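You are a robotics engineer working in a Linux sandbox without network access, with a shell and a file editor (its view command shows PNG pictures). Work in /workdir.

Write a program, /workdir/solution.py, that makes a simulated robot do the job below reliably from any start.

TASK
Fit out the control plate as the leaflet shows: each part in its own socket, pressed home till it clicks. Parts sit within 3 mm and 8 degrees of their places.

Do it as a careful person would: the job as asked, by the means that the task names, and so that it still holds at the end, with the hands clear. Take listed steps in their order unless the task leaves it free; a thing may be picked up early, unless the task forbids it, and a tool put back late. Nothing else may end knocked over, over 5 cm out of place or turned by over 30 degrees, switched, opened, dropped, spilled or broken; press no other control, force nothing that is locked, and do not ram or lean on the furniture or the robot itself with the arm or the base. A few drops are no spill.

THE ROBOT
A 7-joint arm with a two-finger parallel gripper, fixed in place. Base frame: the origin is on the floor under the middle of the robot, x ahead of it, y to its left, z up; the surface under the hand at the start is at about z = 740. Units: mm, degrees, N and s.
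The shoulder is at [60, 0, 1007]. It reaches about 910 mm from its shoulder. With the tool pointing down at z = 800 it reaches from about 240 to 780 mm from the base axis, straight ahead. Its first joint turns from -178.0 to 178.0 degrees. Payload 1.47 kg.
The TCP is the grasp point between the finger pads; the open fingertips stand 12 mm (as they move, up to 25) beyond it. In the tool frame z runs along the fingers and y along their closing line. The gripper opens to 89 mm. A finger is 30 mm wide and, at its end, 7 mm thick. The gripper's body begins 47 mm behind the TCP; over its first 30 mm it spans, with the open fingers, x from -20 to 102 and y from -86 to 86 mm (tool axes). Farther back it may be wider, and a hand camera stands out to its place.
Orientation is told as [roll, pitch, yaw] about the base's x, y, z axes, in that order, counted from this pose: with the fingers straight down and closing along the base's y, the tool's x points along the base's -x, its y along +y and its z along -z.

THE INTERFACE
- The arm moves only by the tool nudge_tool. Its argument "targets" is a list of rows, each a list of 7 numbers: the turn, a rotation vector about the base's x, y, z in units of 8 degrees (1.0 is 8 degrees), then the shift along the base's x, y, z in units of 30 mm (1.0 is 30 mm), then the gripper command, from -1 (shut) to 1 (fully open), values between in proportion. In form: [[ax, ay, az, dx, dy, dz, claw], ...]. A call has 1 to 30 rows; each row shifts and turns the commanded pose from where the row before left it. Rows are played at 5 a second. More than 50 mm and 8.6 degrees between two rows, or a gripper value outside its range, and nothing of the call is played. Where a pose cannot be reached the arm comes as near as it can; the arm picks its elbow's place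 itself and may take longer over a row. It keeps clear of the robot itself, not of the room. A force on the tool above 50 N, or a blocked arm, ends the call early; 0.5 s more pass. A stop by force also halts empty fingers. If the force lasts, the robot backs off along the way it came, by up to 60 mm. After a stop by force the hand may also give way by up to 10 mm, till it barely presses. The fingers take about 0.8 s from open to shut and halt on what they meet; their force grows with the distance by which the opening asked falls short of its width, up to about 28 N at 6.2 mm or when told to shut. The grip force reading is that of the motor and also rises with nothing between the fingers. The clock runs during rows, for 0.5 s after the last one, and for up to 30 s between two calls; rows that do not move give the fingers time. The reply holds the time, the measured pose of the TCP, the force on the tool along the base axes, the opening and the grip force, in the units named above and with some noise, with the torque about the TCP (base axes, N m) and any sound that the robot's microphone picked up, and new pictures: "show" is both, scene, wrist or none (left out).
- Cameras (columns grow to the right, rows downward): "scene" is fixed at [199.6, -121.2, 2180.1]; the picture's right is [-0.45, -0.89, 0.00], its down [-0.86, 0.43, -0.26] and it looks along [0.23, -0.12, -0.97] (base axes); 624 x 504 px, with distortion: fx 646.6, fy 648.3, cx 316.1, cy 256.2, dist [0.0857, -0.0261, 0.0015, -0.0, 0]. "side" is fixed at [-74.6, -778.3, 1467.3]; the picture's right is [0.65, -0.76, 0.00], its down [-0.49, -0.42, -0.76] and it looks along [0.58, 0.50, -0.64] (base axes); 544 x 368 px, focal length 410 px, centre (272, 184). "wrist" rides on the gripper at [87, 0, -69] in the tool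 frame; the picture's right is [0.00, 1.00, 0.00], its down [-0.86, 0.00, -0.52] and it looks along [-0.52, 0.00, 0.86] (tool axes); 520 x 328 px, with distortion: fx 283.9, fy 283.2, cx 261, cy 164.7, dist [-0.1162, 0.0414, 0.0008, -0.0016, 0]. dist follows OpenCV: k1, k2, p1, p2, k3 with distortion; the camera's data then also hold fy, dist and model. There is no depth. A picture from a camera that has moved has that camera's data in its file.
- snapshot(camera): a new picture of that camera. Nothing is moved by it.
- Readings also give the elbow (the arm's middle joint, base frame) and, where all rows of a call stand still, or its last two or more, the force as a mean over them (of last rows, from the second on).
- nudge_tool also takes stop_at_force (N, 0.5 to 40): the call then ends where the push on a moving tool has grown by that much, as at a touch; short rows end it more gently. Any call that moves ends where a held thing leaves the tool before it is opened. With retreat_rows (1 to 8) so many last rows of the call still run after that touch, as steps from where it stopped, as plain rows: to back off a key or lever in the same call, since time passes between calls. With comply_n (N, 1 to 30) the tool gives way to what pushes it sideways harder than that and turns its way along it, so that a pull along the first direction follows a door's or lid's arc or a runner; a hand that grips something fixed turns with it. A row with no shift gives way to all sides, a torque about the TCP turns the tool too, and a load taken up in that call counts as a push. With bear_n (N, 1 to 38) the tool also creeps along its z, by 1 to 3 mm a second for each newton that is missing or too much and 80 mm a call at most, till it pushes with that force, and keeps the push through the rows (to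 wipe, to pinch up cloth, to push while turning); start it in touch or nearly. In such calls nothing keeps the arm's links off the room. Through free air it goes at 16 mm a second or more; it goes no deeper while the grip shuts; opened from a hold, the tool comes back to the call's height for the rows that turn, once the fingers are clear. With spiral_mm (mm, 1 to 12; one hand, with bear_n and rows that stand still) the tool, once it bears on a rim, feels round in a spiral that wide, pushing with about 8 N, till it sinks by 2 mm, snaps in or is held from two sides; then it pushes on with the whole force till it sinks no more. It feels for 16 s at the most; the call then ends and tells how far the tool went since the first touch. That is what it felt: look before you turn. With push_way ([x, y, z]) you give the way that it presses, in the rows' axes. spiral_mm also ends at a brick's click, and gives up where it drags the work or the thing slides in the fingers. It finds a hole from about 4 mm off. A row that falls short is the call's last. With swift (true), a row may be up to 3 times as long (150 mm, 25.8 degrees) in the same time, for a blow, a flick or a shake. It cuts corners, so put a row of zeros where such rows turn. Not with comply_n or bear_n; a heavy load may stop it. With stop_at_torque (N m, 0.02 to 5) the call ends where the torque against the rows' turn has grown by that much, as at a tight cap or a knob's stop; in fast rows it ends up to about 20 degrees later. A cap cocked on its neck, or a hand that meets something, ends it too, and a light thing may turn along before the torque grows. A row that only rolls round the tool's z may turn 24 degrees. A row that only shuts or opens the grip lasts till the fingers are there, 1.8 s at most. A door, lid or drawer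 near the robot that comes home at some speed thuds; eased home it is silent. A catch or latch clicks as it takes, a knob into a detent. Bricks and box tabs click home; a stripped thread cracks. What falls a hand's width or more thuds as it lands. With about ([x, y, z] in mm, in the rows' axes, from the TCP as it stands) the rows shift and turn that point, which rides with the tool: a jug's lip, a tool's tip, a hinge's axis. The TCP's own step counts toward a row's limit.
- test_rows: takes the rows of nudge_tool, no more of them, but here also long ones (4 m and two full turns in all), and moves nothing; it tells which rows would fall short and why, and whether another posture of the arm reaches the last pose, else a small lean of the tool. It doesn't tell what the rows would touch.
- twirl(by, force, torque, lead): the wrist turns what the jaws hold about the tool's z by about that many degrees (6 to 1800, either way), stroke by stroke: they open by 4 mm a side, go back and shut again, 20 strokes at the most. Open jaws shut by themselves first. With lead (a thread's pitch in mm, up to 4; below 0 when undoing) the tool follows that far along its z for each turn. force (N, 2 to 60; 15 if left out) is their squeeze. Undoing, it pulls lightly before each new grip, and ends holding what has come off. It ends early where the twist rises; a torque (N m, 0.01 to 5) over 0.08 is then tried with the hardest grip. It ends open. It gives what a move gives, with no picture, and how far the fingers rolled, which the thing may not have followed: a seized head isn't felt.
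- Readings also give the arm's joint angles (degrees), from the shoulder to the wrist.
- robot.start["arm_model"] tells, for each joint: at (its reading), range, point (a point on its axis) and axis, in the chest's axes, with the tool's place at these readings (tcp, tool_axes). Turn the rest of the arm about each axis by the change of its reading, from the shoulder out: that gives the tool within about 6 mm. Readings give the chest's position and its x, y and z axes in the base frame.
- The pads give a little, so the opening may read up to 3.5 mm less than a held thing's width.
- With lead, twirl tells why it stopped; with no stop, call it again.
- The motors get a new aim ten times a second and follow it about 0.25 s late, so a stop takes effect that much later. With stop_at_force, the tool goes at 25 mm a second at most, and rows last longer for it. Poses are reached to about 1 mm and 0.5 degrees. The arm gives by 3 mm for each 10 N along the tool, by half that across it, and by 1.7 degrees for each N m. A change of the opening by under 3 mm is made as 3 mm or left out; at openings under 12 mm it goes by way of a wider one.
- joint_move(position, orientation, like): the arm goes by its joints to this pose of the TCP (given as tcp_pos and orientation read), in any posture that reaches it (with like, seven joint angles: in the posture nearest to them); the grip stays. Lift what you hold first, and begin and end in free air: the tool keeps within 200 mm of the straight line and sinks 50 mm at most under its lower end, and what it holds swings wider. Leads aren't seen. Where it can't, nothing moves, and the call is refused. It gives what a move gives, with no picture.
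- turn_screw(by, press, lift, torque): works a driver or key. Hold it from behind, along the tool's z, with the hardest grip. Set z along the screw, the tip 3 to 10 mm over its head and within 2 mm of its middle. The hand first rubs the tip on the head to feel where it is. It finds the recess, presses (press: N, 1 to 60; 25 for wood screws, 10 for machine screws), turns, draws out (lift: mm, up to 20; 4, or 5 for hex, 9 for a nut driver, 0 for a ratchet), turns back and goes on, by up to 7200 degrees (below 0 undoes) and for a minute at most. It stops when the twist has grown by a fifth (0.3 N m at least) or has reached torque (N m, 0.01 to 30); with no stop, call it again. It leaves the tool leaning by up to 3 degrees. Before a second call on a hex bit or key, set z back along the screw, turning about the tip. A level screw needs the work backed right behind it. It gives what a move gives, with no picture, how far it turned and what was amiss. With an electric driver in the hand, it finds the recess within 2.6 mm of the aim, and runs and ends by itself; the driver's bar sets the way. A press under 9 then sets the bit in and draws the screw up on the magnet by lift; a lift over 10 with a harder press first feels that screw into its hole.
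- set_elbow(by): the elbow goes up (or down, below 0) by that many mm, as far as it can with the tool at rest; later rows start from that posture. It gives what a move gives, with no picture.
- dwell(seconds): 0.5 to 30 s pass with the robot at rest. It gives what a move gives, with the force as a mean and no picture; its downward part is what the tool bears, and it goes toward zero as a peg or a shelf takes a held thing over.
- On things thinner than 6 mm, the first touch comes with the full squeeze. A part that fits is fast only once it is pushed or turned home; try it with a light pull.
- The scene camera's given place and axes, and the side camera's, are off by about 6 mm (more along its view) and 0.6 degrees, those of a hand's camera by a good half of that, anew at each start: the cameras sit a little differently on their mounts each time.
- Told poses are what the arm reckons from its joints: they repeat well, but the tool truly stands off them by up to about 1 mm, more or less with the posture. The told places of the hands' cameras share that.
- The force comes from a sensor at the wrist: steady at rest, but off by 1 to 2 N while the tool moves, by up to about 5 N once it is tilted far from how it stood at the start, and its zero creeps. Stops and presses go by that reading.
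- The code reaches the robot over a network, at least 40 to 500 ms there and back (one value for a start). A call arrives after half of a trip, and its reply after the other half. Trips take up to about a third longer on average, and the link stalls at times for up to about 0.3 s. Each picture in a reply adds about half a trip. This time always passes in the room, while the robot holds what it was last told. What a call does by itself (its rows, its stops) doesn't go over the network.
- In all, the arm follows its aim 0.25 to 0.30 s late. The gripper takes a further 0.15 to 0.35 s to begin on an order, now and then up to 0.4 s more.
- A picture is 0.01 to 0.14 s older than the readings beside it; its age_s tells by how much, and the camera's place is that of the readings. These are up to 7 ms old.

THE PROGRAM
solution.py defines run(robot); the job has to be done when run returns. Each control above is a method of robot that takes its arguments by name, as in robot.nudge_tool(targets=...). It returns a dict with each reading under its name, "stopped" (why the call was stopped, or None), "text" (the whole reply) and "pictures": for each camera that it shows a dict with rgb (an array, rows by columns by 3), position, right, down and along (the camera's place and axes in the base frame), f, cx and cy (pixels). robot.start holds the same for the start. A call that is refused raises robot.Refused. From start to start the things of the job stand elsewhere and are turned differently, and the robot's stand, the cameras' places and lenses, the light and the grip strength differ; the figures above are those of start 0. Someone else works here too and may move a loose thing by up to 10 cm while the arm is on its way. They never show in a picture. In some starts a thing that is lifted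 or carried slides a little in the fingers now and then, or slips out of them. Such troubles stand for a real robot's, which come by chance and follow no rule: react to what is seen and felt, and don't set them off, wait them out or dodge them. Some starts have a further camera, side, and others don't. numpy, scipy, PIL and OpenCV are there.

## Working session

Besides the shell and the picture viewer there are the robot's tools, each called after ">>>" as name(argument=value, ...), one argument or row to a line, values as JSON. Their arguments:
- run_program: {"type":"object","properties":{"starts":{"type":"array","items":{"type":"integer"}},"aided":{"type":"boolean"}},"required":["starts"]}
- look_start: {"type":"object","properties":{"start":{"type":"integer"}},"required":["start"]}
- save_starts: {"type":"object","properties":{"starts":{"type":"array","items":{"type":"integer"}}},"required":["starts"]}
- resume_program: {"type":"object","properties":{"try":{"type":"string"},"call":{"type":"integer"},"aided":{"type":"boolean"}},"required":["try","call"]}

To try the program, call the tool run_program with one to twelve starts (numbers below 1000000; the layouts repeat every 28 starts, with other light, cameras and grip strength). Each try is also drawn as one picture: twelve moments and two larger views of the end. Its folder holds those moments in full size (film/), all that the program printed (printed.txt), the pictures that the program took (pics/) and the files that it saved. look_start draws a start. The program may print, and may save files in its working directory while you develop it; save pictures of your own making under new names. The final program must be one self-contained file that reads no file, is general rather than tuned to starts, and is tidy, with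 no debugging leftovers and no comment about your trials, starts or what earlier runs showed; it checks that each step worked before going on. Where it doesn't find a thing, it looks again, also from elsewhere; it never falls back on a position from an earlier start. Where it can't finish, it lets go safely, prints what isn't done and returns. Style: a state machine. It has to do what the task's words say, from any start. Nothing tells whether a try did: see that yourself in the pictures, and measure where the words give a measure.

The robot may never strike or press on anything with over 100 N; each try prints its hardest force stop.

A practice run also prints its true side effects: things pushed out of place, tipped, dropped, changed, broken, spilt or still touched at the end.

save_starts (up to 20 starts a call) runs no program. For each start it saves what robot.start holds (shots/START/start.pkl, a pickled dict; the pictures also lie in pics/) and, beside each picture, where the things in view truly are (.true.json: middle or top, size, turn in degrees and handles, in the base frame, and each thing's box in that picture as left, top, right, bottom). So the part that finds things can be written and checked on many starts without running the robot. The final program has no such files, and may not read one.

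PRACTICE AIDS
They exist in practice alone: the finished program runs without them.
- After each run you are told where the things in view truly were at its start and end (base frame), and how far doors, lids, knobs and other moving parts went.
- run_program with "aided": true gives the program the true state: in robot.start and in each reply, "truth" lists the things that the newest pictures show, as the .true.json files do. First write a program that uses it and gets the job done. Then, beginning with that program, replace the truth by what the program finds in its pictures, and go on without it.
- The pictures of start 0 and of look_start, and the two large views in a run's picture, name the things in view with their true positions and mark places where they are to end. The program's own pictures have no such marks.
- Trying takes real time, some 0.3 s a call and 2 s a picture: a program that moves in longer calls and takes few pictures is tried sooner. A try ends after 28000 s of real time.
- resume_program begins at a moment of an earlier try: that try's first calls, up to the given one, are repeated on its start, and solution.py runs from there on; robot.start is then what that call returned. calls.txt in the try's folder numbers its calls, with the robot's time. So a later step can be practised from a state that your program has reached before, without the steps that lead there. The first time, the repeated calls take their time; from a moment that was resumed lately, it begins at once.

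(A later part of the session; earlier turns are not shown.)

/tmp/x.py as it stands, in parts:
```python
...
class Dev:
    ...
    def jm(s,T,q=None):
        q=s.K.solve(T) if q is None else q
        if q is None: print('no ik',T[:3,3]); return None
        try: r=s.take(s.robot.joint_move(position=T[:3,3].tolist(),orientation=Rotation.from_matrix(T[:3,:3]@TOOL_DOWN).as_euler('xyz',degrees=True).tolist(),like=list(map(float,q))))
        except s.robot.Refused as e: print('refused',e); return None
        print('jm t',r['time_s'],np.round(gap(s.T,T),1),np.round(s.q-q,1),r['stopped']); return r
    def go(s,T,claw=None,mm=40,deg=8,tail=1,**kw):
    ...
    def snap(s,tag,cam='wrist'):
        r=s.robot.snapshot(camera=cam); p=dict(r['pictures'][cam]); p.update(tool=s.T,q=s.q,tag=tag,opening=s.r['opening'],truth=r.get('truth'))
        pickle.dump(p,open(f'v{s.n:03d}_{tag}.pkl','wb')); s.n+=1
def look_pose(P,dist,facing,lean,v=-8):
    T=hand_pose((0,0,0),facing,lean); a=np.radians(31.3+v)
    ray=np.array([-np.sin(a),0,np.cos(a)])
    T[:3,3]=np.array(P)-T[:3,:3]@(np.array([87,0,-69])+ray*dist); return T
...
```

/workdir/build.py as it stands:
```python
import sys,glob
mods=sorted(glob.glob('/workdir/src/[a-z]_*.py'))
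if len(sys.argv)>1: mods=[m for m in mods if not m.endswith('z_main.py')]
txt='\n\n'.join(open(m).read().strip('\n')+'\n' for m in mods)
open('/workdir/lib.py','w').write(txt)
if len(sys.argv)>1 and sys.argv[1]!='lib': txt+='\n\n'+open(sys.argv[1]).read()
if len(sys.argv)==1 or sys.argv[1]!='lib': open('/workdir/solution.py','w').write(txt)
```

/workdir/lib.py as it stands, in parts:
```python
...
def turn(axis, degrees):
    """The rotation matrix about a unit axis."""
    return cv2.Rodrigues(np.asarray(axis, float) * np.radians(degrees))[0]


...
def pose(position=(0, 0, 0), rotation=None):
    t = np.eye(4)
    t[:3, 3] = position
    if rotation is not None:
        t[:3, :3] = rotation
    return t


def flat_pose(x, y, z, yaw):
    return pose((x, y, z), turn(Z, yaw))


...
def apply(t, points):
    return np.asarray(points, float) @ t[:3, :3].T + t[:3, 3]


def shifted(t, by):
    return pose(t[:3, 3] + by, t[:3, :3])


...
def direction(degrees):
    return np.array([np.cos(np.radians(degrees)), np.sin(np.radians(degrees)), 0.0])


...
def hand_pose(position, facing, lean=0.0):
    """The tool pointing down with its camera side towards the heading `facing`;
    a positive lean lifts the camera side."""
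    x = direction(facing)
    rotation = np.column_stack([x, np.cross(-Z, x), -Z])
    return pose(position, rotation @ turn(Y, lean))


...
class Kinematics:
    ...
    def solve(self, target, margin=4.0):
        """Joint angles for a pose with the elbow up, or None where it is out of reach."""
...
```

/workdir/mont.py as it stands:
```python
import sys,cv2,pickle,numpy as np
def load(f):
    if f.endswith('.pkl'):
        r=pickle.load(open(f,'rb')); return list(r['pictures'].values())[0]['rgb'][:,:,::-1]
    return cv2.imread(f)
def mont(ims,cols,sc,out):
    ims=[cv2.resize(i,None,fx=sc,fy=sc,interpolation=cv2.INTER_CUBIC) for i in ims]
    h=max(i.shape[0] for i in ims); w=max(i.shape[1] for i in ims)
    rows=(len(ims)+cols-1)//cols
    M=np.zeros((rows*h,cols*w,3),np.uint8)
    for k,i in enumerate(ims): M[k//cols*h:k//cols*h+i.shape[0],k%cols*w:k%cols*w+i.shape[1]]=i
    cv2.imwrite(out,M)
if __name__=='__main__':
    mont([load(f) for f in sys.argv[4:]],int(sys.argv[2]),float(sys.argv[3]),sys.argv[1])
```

View /tmp/a.png

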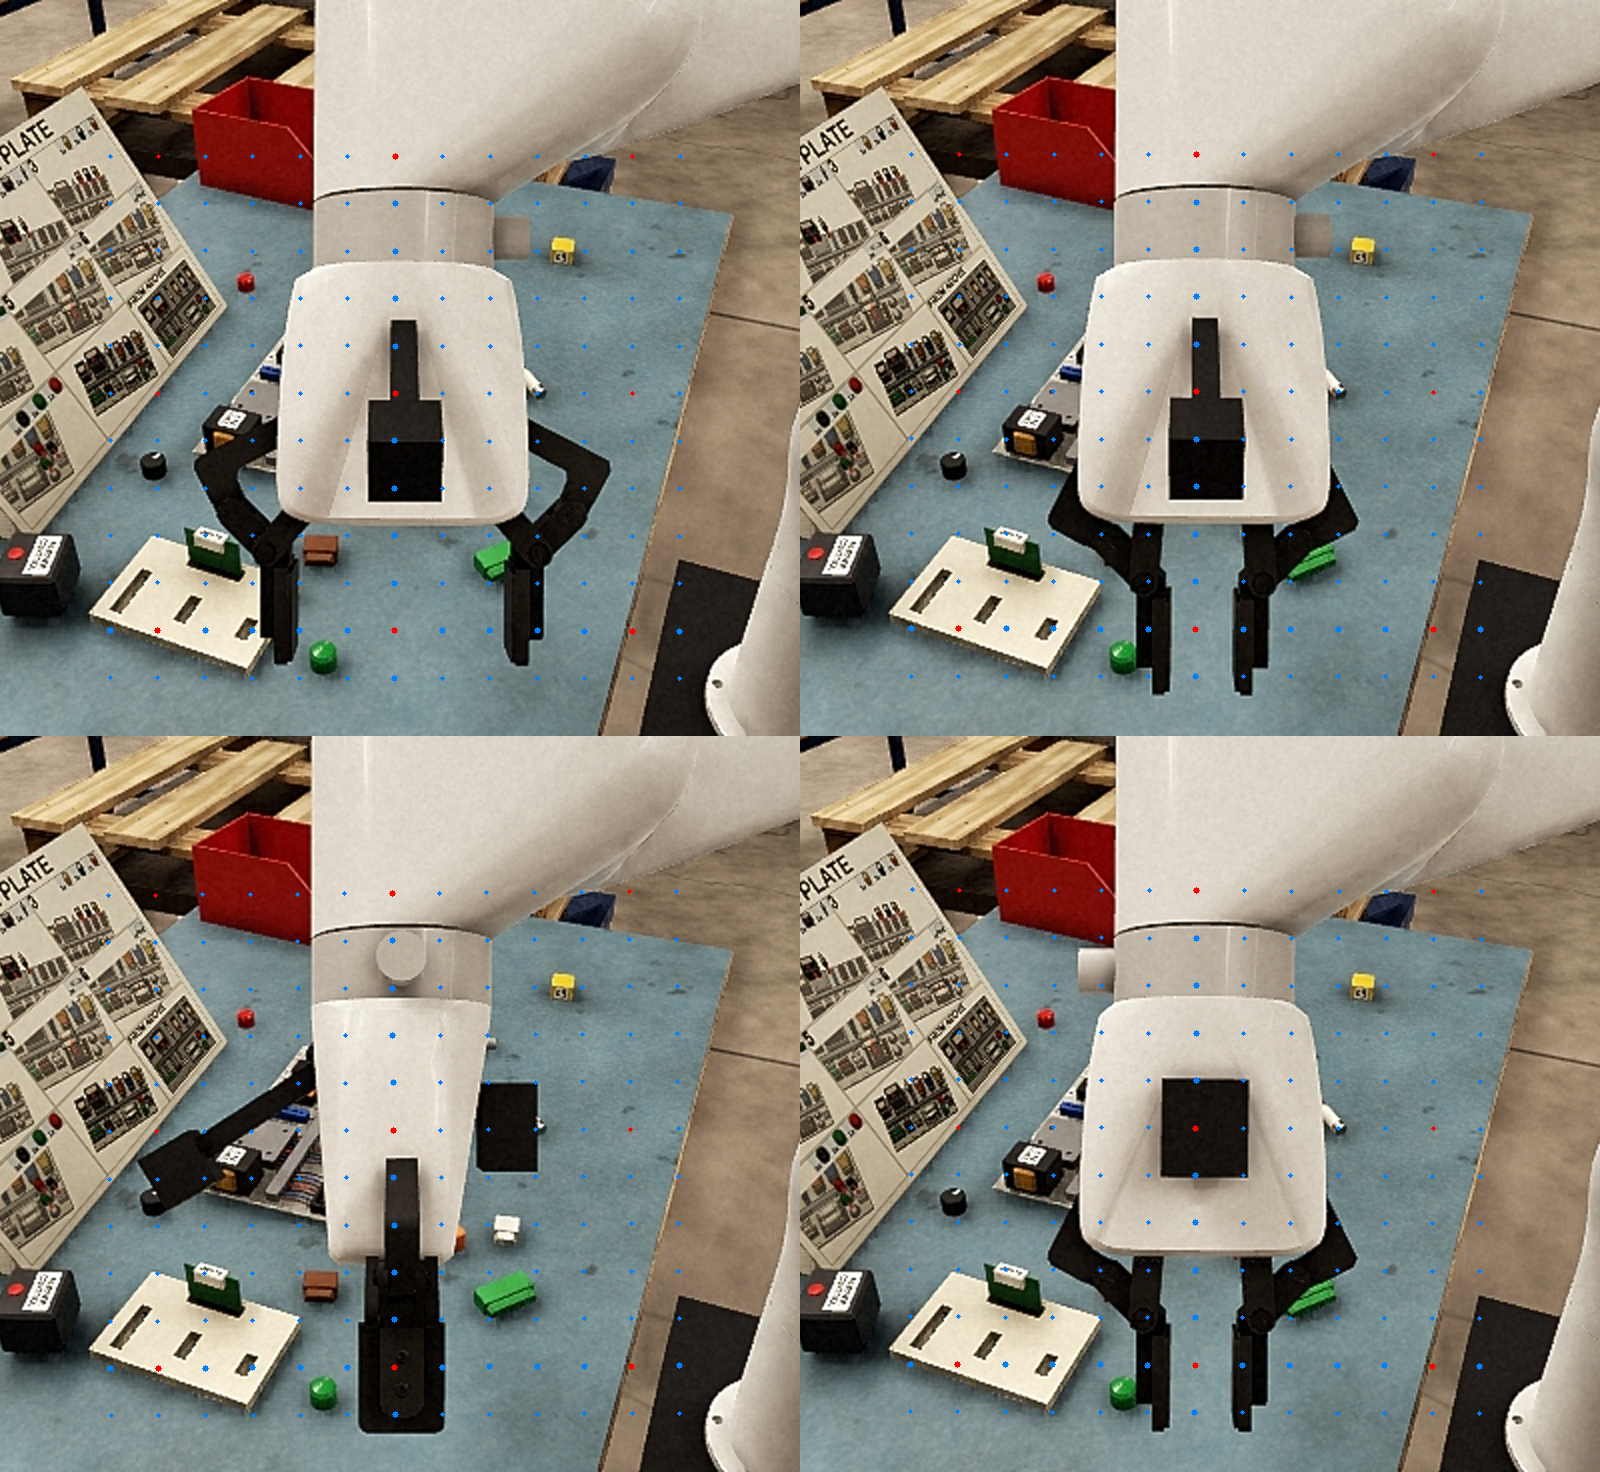

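```bash
cd /workdir; cat > src/c_hand.py <<'E'
# ------------------------------------------------------------------ the hand's shape and clearance

FULL_OPENING = 88.8
FINGER_HALF_WIDTH = 15.0
CAMERA_PLACE = np.array([87.0, 0.0, -69.0])
CAMERA_TILT = 31.15


def tip_reach(opening):
    """How far the fingertips stand beyond the TCP; they swing on links of 55 mm."""
    return np.sqrt(55.0 ** 2 - (opening / 2 - 8.93) ** 2) - 30.04


def shell(low, high, step):
    """Points on the surface of a box."""
    axes = [np.linspace(a, b, max(2, int(np.ceil((b - a) / step)) + 1)) for a, b in zip(low, high)]
    grid = np.stack(np.meshgrid(*axes), -1).reshape(-1, 3)
    return grid[(np.isclose(grid, low) | np.isclose(grid, high)).any(1)]


def hand_body():
    housing = shell((-1, -50, -150), (1, 50, -47), 14)
    housing = np.vstack([housing, housing * (0.5, 1, 1)])
    housing[:, 0] *= np.interp(housing[:, 2], (-150, -47), (37, 21))
    camera = shell((-14, -14, -25), (14, 14, 1), 10) @ turn(Y, -CAMERA_TILT).T + CAMERA_PLACE
    bracket = np.linspace((33, 0, -118), (78, 0, -88), 5)
    ring = np.array([40 * direction(a) - z * Z for a in range(0, 360, 30) for z in (165, 195, 225, 255, 285)])
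    socket = shell((-10, 38, -175), (10, 53, -155), 20)
    return np.vstack([housing, camera, bracket, ring, socket, shell((-58, -18, -120), (-33, 18, -81), 12)])


HAND_BODY = hand_body()


def finger_points(opening):
    tip, y = tip_reach(opening), opening / 2
    knuckle = np.array([0, y + 14, tip - 45])
    elbow = np.array([0, 58 + 0.33 * opening, -40 - 0.33 * opening])
    one = np.vstack([shell((-15, y, tip - 45), (15, y + 7, tip), 5),
                     shell((-7, y + 7, tip - 45), (7, y + 14, tip - 11), 7),
                     *[np.linspace(knuckle, elbow, 5) + (x, 4, 3) for x in (-14, 14)]])
    return np.vstack([one, one * (1, -1, 1)])


def box_distance(points, boxes):
    """Each point's distance to the nearest of the boxes, given as (pose, half sizes)."""
    if not boxes:
        return np.full(len(points), 1e3)
    poses = np.array([b[0] for b in boxes])
    halves = np.array([b[1] for b in boxes])
    over = np.abs((points[None] - poses[:, None, :3, 3]) @ poses[:, :3, :3]) - halves[:, None]
    outside = np.sqrt((np.maximum(over, 0) ** 2).sum(2))
    return (outside + np.minimum(over.max(2), 0)).min(0)
E
cat >> x_common.py <<'E'
def truth_boxes(truth):
    B=[]
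    for t in truth:
        s=np.array(t['size'])
        if t['tilt']==90: s=np.array([s.max(),s.max(),t['foot_top_z'][1]-740])
        B.append((flat_pose(*t['centre'],t['yaw']),s/2))
    B.append((pose((900,0,870)),np.array([125,700,130.])))
    return B
def clear(T,B,opening=88.8):
    P=apply(T,np.vstack([HAND_BODY,finger_points(opening)]))
    return min(box_distance(P,B).min(),P[:,2].min()-740)
def visit(d,T,B,tag):
    up=shifted(T,(0,0,max(0,900-T[2,3])))
    if d.K.solve(T) is None or d.K.solve(up) is None or min(clear(shifted(T,(0,0,z)),B) for z in (0,20,40,80))<6: return False
    d.go(shifted(d.T,(0,0,max(0,900-d.T[2,3]))))
    if d.jm(up) is None: return False
    d.go(T,tail=3); d.snap(tag); return True
E
cat > x2.py <<'E'
import json
def run(robot):
    d=Dev(robot); d.jm(hand_pose((400,0,1000),0))
    truth=[t for t in robot.start['truth']]
    B=truth_boxes(truth)
    pl=[t for t in truth if t['name']=='control plate'][0]; TP=flat_pose(*pl['centre'][:2],740,pl['yaw'])
    for f in (0,90,-90,165):
        for lean,dist in ((25,260),(-10,240)):
            visit(d,look_pose(apply(TP,(0,0,10)),dist,f,lean),B,'plate')
    for x in (-90,0,90):
      for y in (-40,40):
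        for f,lean in ((0,0),(165,0),(90,25),(-90,-20),(0,31)):
            for dist in (120,135,150,170,190):
                if visit(d,look_pose(apply(TP,(x,y,15)),dist,f,lean),B,'plate'): break
E
cat > x3.py <<'E'
def run(robot):
    d=Dev(robot); d.jm(hand_pose((400,0,1000),0))
    truth=[t for t in robot.start['truth']]
    B=truth_boxes(truth)
    pl=[t for t in truth if t['name']=='control plate'][0]; TP=flat_pose(*pl['centre'][:2],740,pl['yaw'])
    for f in (0,90,-90,165):
        for lean,dist in ((25,260),(-10,220)):
            visit(d,look_pose(apply(TP,(0,0,10)),dist,f,lean),B,'plate')
    for t in truth:
        if t['name'] in('control plate',) or np.hypot(t['centre'][0]-60,t['centre'][1])>680 or t['centre'][0]>700: continue
        for f,lean in ((0,-38),(90,-38),(180,-38),(270,-38),(45,-10),(225,-10),(135,20),(315,20)):
          ok=False
          for l in (lean,lean+8,lean+16):
            for dist in (75,90,105,120,140,170):
                ok=visit(d,look_pose(t['centre'],dist+max(t['size'])/3,t['yaw']+f,l,-4),B,t['name'].replace(' ','_'))
                if ok: break
            if ok: break
E
sed -i "s/        print('jm t'.*/        return r/" x_common.py
cat x_common.py x2.py > /tmp/x.py; python3 build.py /tmp/x.py
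```

```text
(no output)
```

>>> run_program(
  starts=[15],
  aided=true,
)

```text
start 15: the program ran to its end; ended at 217 s after 125 calls; force stops 0; side effects: none; picture: runs/007_start15/film.png
truly, at the start (base frame, mm): control plate middle [590.0, -190.0, 762.0], turned -90.0 degrees; control box middle [489.0, 125.0, 767.0], turned 118.0 degrees; orange relay middle [729.0, -321.0, 751.0], turned 26.0 degrees; blue relay middle [429.0, -343.0, 751.0], turned 152.0 degrees; yellow relay middle [717.0, -214.0, 751.0], turned -107.0 degrees; flame card middle [659.0, 32.0, 770.0], turned -83.0 degrees; green terminal plug middle [616.0, 207.0, 748.0], turned 54.0 degrees; brown terminal plug middle [732.0, 207.0, 748.0], turned -159.0 degrees; white terminal plug middle [476.0, -275.0, 748.0], turned 101.0 degrees; ceramic fuse middle [421.0, -192.0, 747.0], turned -137.0 degrees; ceramic fuse middle [412.0, -637.0, 747.0], turned -62.0 degrees; fuse cover middle [711.0, -526.0, 753.0], turned 25.0 degrees; red lamp lens middle [515.0, -393.0, 749.0], turned 11.0 degrees; green lamp lens middle [539.0, -18.0, 749.0], turned 64.0 degrees; timer knob middle [685.0, 153.0, 749.0], turned -51.0 degrees; plug block middle [655.0, 65.0, 746.0], turned -83.0 degrees
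truly, at the end (base frame, mm): control plate middle [590.0, -190.0, 762.0], turned -90.0 degrees; control box middle [489.0, 125.0, 767.0], turned 118.0 degrees; orange relay middle [729.0, -321.0, 751.0], turned 26.0 degrees; blue relay middle [429.0, -343.0, 751.0], turned 152.0 degrees; yellow relay middle [717.0, -214.0, 751.0], turned -107.0 degrees; flame card middle [659.0, 32.0, 770.0], turned -83.0 degrees; green terminal plug middle [616.0, 207.0, 748.0], turned 54.0 degrees; brown terminal plug middle [732.0, 207.0, 748.0], turned -159.0 degrees; white terminal plug middle [476.0, -275.0, 748.0], turned 101.0 degrees; ceramic fuse middle [421.0, -192.0, 747.0], turned -137.0 degrees; ceramic fuse middle [412.0, -637.0, 747.0], turned -62.0 degrees; fuse cover middle [711.0, -526.0, 753.0], turned 25.0 degrees; red lamp lens middle [515.0, -393.0, 749.0], turned 11.0 degrees; green lamp lens middle [539.0, -18.0, 749.0], turned 64.0 degrees; timer knob middle [685.0, 153.0, 749.0], turned -51.0 degrees; fuse cradle middle [610.0, -395.0, 744.0], turned -90.0 degrees
```

```bash
cd /workdir; cat x_common.py x3.py > /tmp/x.py; python3 build.py /tmp/x.py; ls runs/007_start15/*.pkl | wc -l
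```

```text
31
```

>>> run_program(
  starts=[1,25],
  aided=true,
)

```text
start 1: the program ran to its end; ended at 699 s after 417 calls; force stops 0; side effects: none; picture: runs/008_start1/film.png
truly, at the start (base frame, mm): control plate middle [540.0, -140.0, 762.0], turned -90.0 degrees; control box middle [566.0, 76.0, 767.0], turned 21.0 degrees; orange relay middle [670.0, -210.0, 751.0], turned -25.0 degrees; blue relay middle [415.0, -427.0, 751.0], turned 116.0 degrees; yellow relay middle [580.0, -418.0, 751.0], turned 156.0 degrees; flame card middle [556.0, 163.0, 770.0], turned -104.0 degrees; green terminal plug middle [683.0, 23.0, 748.0], turned 94.0 degrees; brown terminal plug middle [406.0, 102.0, 748.0], turned 35.0 degrees; white terminal plug middle [354.0, -93.0, 748.0], turned -96.0 degrees; ceramic fuse middle [356.0, -478.0, 747.0], turned 75.0 degrees; ceramic fuse middle [387.0, -232.0, 747.0], turned -168.0 degrees; fuse cover middle [530.0, -547.0, 753.0], turned -97.0 degrees; red lamp lens middle [452.0, -310.0, 749.0], turned 178.0 degrees; green lamp lens middle [486.0, 63.0, 749.0], turned -22.0 degrees; timer knob middle [412.0, -176.0, 749.0], turned -171.0 degrees; plug block middle [564.0, 195.0, 746.0], turned -104.0 degrees
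truly, at the end (base frame, mm): control plate middle [540.0, -140.0, 762.0], turned -90.0 degrees; control box middle [566.0, 76.0, 767.0], turned 21.0 degrees; orange relay middle [670.0, -210.0, 751.0], turned -25.0 degrees; blue relay middle [415.0, -427.0, 751.0], turned 116.0 degrees; yellow relay middle [580.0, -418.0, 751.0], turned 156.0 degrees; flame card middle [556.0, 163.0, 770.0], turned -104.0 degrees; green terminal plug middle [683.0, 23.0, 748.0], turned 94.0 degrees; brown terminal plug middle [406.0, 102.0, 748.0], turned 35.0 degrees; white terminal plug middle [354.0, -93.0, 748.0], turned -96.0 degrees; ceramic fuse middle [356.0, -478.0, 747.0], turned 75.0 degrees; ceramic fuse middle [387.0, -232.0, 747.0], turned -168.0 degrees; fuse cover middle [530.0, -547.0, 753.0], turned -97.0 degrees; red lamp lens middle [452.0, -310.0, 749.0], turned 178.0 degrees; green lamp lens middle [486.0, 63.0, 749.0], turned -22.0 degrees; timer knob middle [412.0, -176.0, 749.0], turned -171.0 degrees; plug block middle [564.0, 195.0, 746.0], turned -104.0 degrees

start 25: the program ran to its end; ended at 798 s after 381 calls; force stops 0; side effects: none; picture: runs/008_start25/film.png
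truly, at the start (base frame, mm): control plate middle [385.0, -203.0, 762.0], turned -8.0 degrees; control box middle [390.0, -31.0, 767.0], turned -9.0 degrees; orange relay middle [514.0, -530.0, 751.0], turned -4.0 degrees; blue relay middle [322.0, -514.0, 751.0], turned 146.0 degrees; yellow relay middle [490.0, -592.0, 751.0], turned -109.0 degrees; flame card middle [538.0, 77.0, 770.0], turned -93.0 degrees; green terminal plug middle [697.0, -199.0, 748.0], turned -19.0 degrees; brown terminal plug middle [460.0, 14.0, 748.0], turned 3.0 degrees; white terminal plug middle [607.0, -47.0, 748.0], turned -89.0 degrees; ceramic fuse middle [648.0, -279.0, 747.0], turned -42.0 degrees; ceramic fuse middle [634.0, -341.0, 747.0], turned -139.0 degrees; fuse cover middle [430.0, -385.0, 753.0], turned -26.0 degrees; red lamp lens middle [707.0, -384.0, 749.0], turned 70.0 degrees; green lamp lens middle [591.0, 2.0, 749.0], turned -2.0 degrees; timer knob middle [371.0, 137.0, 749.0], turned -60.0 degrees; plug block middle [539.0, 110.0, 746.0], turned -93.0 degrees
truly, at the end (base frame, mm): control plate middle [385.0, -203.0, 762.0], turned -8.0 degrees; control box middle [390.0, -31.0, 767.0], turned -9.0 degrees; orange relay middle [514.0, -530.0, 751.0], turned -4.0 degrees; blue relay middle [322.0, -514.0, 751.0], turned 146.0 degrees; yellow relay middle [490.0, -592.0, 751.0], turned -109.0 degrees; flame card middle [538.0, 77.0, 770.0], turned -93.0 degrees; green terminal plug middle [697.0, -199.0, 748.0], turned -19.0 degrees; brown terminal plug middle [460.0, 14.0, 748.0], turned 3.0 degrees; white terminal plug middle [607.0, -47.0, 748.0], turned -89.0 degrees; ceramic fuse middle [648.0, -279.0, 747.0], turned -42.0 degrees; ceramic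 fuse middle [634.0, -341.0, 747.0], turned -139.0 degrees; fuse cover middle [430.0, -385.0, 753.0], turned -26.0 degrees; red lamp lens middle [707.0, -384.0, 749.0], turned 70.0 degrees; green lamp lens middle [591.0, 2.0, 749.0], turned -2.0 degrees; timer knob middle [371.0, 137.0, 749.0], turned -60.0 degrees; plug block middle [539.0, 110.0, 746.0], turned -93.0 degrees
```

```bash
cd /workdir; for r in runs/008* runs/009*; do echo $r; ls $r/*.pkl | sed 's/.*v[0-9]*_//' | sort | uniq -c | tr '\n' ' '; ls -l --time-style=full-iso $r/*.pkl | sed -n '1p;$p'; done
```

```text
runs/008_start1
      8 blue_relay.pkl       8 brown_terminal_plug.pkl      14 ceramic_fuse.pkl       8 control_box.pkl       8 flame_card.pkl       8 green_lamp_lens.pkl       4 green_terminal_plug.pkl       5 orange_relay.pkl       6 plate.pkl       7 plug_block.pkl       7 red_lamp_lens.pkl       7 timer_knob.pkl       8 white_terminal_plug.pkl       6 yellow_relay.pkl -rw-r--r-- 1 agent agent 514679 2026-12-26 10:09:15.458603754 +0000 runs/008_start1/v000_plate.pkl
-rw-r--r-- 1 agent agent 514683 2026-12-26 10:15:30.534626599 +0000 runs/008_start1/v103_plug_block.pkl
runs/008_start25
      8 blue_relay.pkl       7 brown_terminal_plug.pkl      12 ceramic_fuse.pkl       8 control_box.pkl       8 flame_card.pkl       8 fuse_cover.pkl       7 green_lamp_lens.pkl       5 green_terminal_plug.pkl       8 plate.pkl       8 plug_block.pkl       8 timer_knob.pkl       8 white_terminal_plug.pkl -rw-r--r-- 1 agent agent 514679 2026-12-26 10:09:16.095672779 +0000 runs/008_start25/v000_plate.pkl
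-rw-r--r-- 1 agent agent 514683 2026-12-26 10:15:41.978411074 +0000 runs/008_start25/v094_plug_block.pkl
runs/009*ls: cannot access 'runs/009*/*.pkl': No such file or directory
ls: cannot access 'runs/009*/*.pkl': No such file or directory
```

```bash
cd /workdir; cat > crops.py <<'E'
import sys,glob,pickle,cv2,numpy as np
from mont import mont
def crops(files,half=70,sc=3,cols=4,out='/tmp/a.png'):
    ims=[]
    for f in files:
        p=pickle.load(open(f,'rb')); im=p['rgb'][:,:,::-1]
        c=im[max(0,145-half):145+half,261-half:261+half][::-1,::-1]
        c=(255*(c/255.)**0.75).astype(np.uint8)
        c=cv2.resize(c,None,fx=sc,fy=sc,interpolation=cv2.INTER_CUBIC); cv2.putText(c,f.split('/')[-1][:4],(3,18),0,.6,(0,0,255),1); ims.append(c)
    mont(ims,cols,1,out)
if __name__=='__main__': crops(sys.argv[5:],int(sys.argv[2]),float(sys.argv[3]),int(sys.argv[4]),sys.argv[1])
E
python3 crops.py /tmp/a.png 68 2.7 5 runs/008_start1/*blue_relay* runs/008_start25/*{0,2,4,6,8}_blue_relay* runs/008_start1/*{0,1,2,3,4}_yellow_relay*
python3 crops.py /tmp/b.png 68 2.7 5 runs/008_start1/*brown* runs/008_start25/*white* runs/008_start1/*green_ter*
```

```text
Traceback (most recent call last):
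  File "/workdir/crops.py", line 11, in <module>
    if __name__=='__main__': crops(sys.argv[5:],int(sys.argv[2]),float(sys.argv[3]),int(sys.argv[4]),sys.argv[1])
                             ~~~~~^^^^^^^^^^^^^^^^^^^^^^^^^^^^^^^^^^^^^^^^^^^^^^^^^^^^^^^^^^^^^^^^^^^^^^^^^^^^^^^
  File "/workdir/crops.py", line 6, in crops
    p=pickle.load(open(f,'rb')); im=p['rgb'][:,:,::-1]
                  ~~~~^^^^^^^^
FileNotFoundError: [Errno 2] No such file or directory: 'runs/008_start25/*4_blue_relay*'
```

View /tmp/a.png

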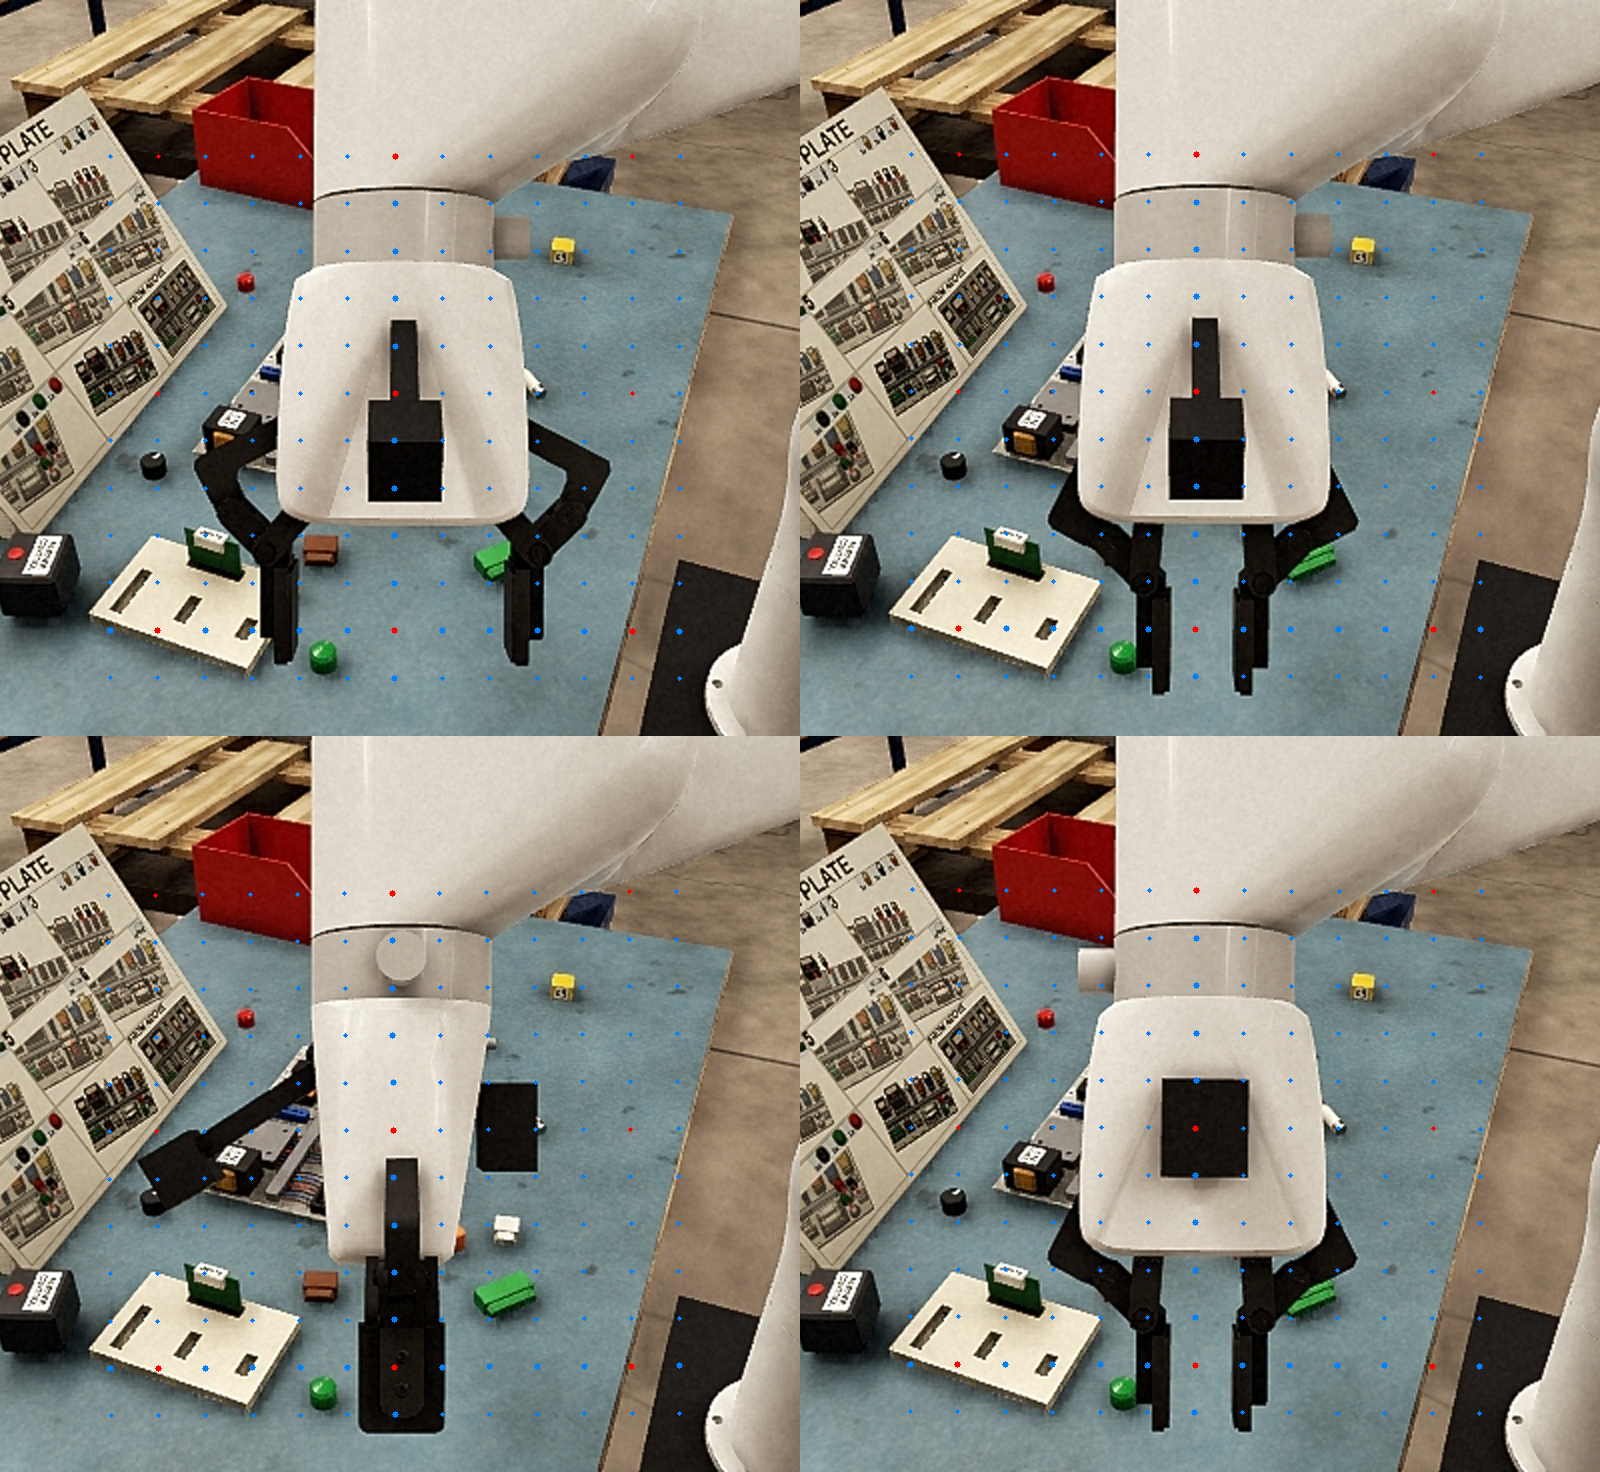

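View /tmp/b.png

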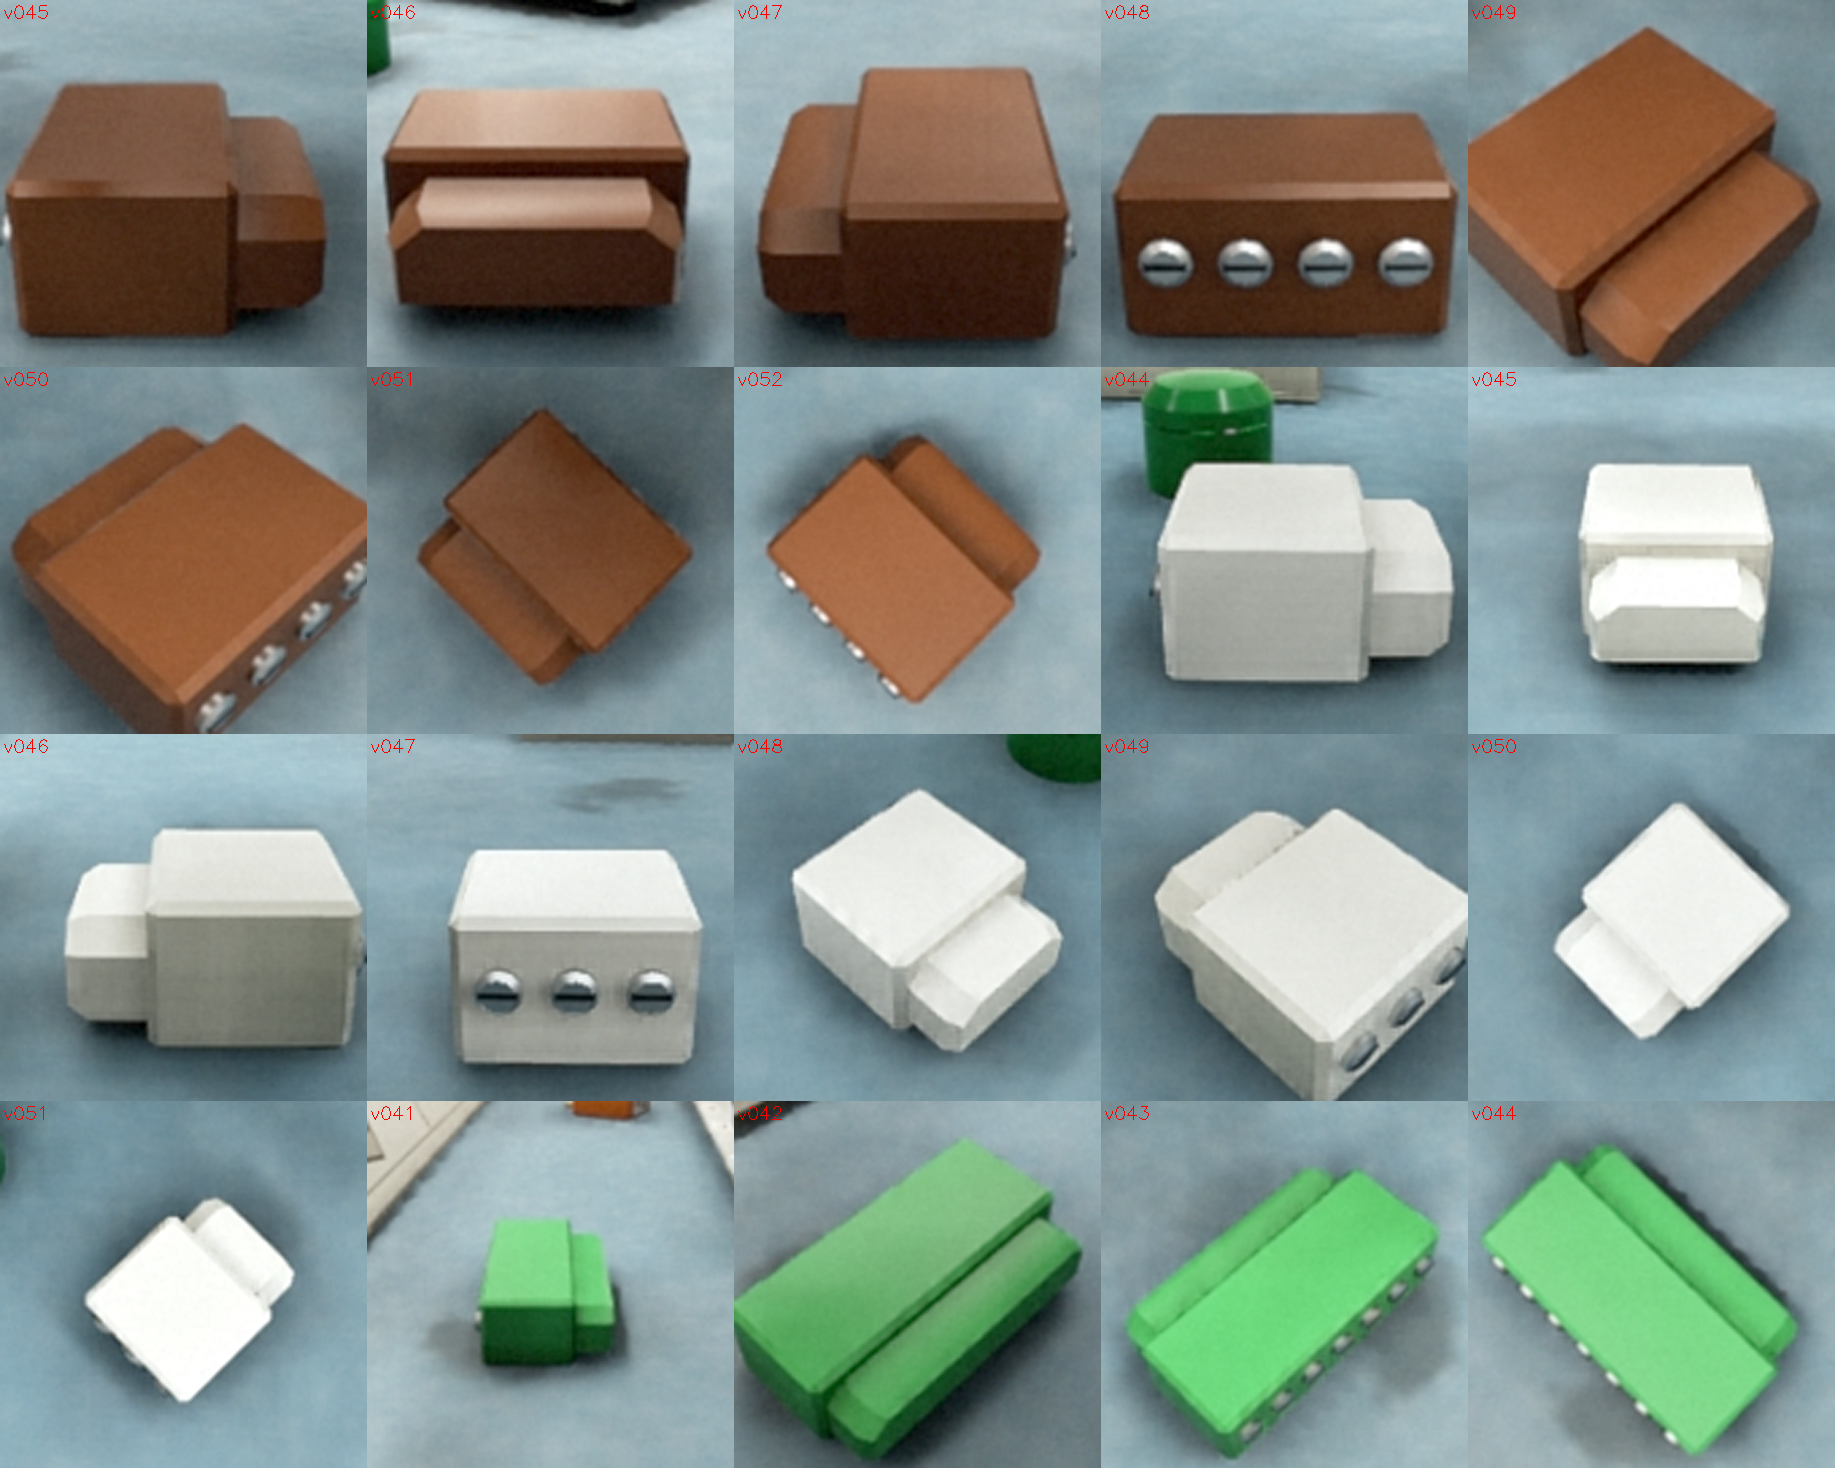

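```bash
cd /workdir; python3 crops.py /tmp/a.png 85 2.1 5 runs/008_start1/*blue_relay* $(ls runs/008_start25/*blue_relay* | head -4) $(ls runs/008_start1/*yellow_relay* | head -3)
python3 crops.py /tmp/b.png 105 1.5 6 $(ls runs/008_start1/*control_box* | sed -n '1p;2p;3p;4p;7p') $(ls runs/008_start25/*flame* | sed -n '1p;2p;3p;4p;5p;7p') $(ls runs/008_start25/*cover* | sed -n '1p;2p;5p;7p') $(ls runs/008_start25/*fuse.pkl | sed -n '1p;2p;6p')  $(ls runs/008_start25/*lens.pkl | sed -n '1p;6p') $(ls runs/008_start25/*knob.pkl | sed -n '1p;2p;5p;7p')
```

```text
(no output)
```

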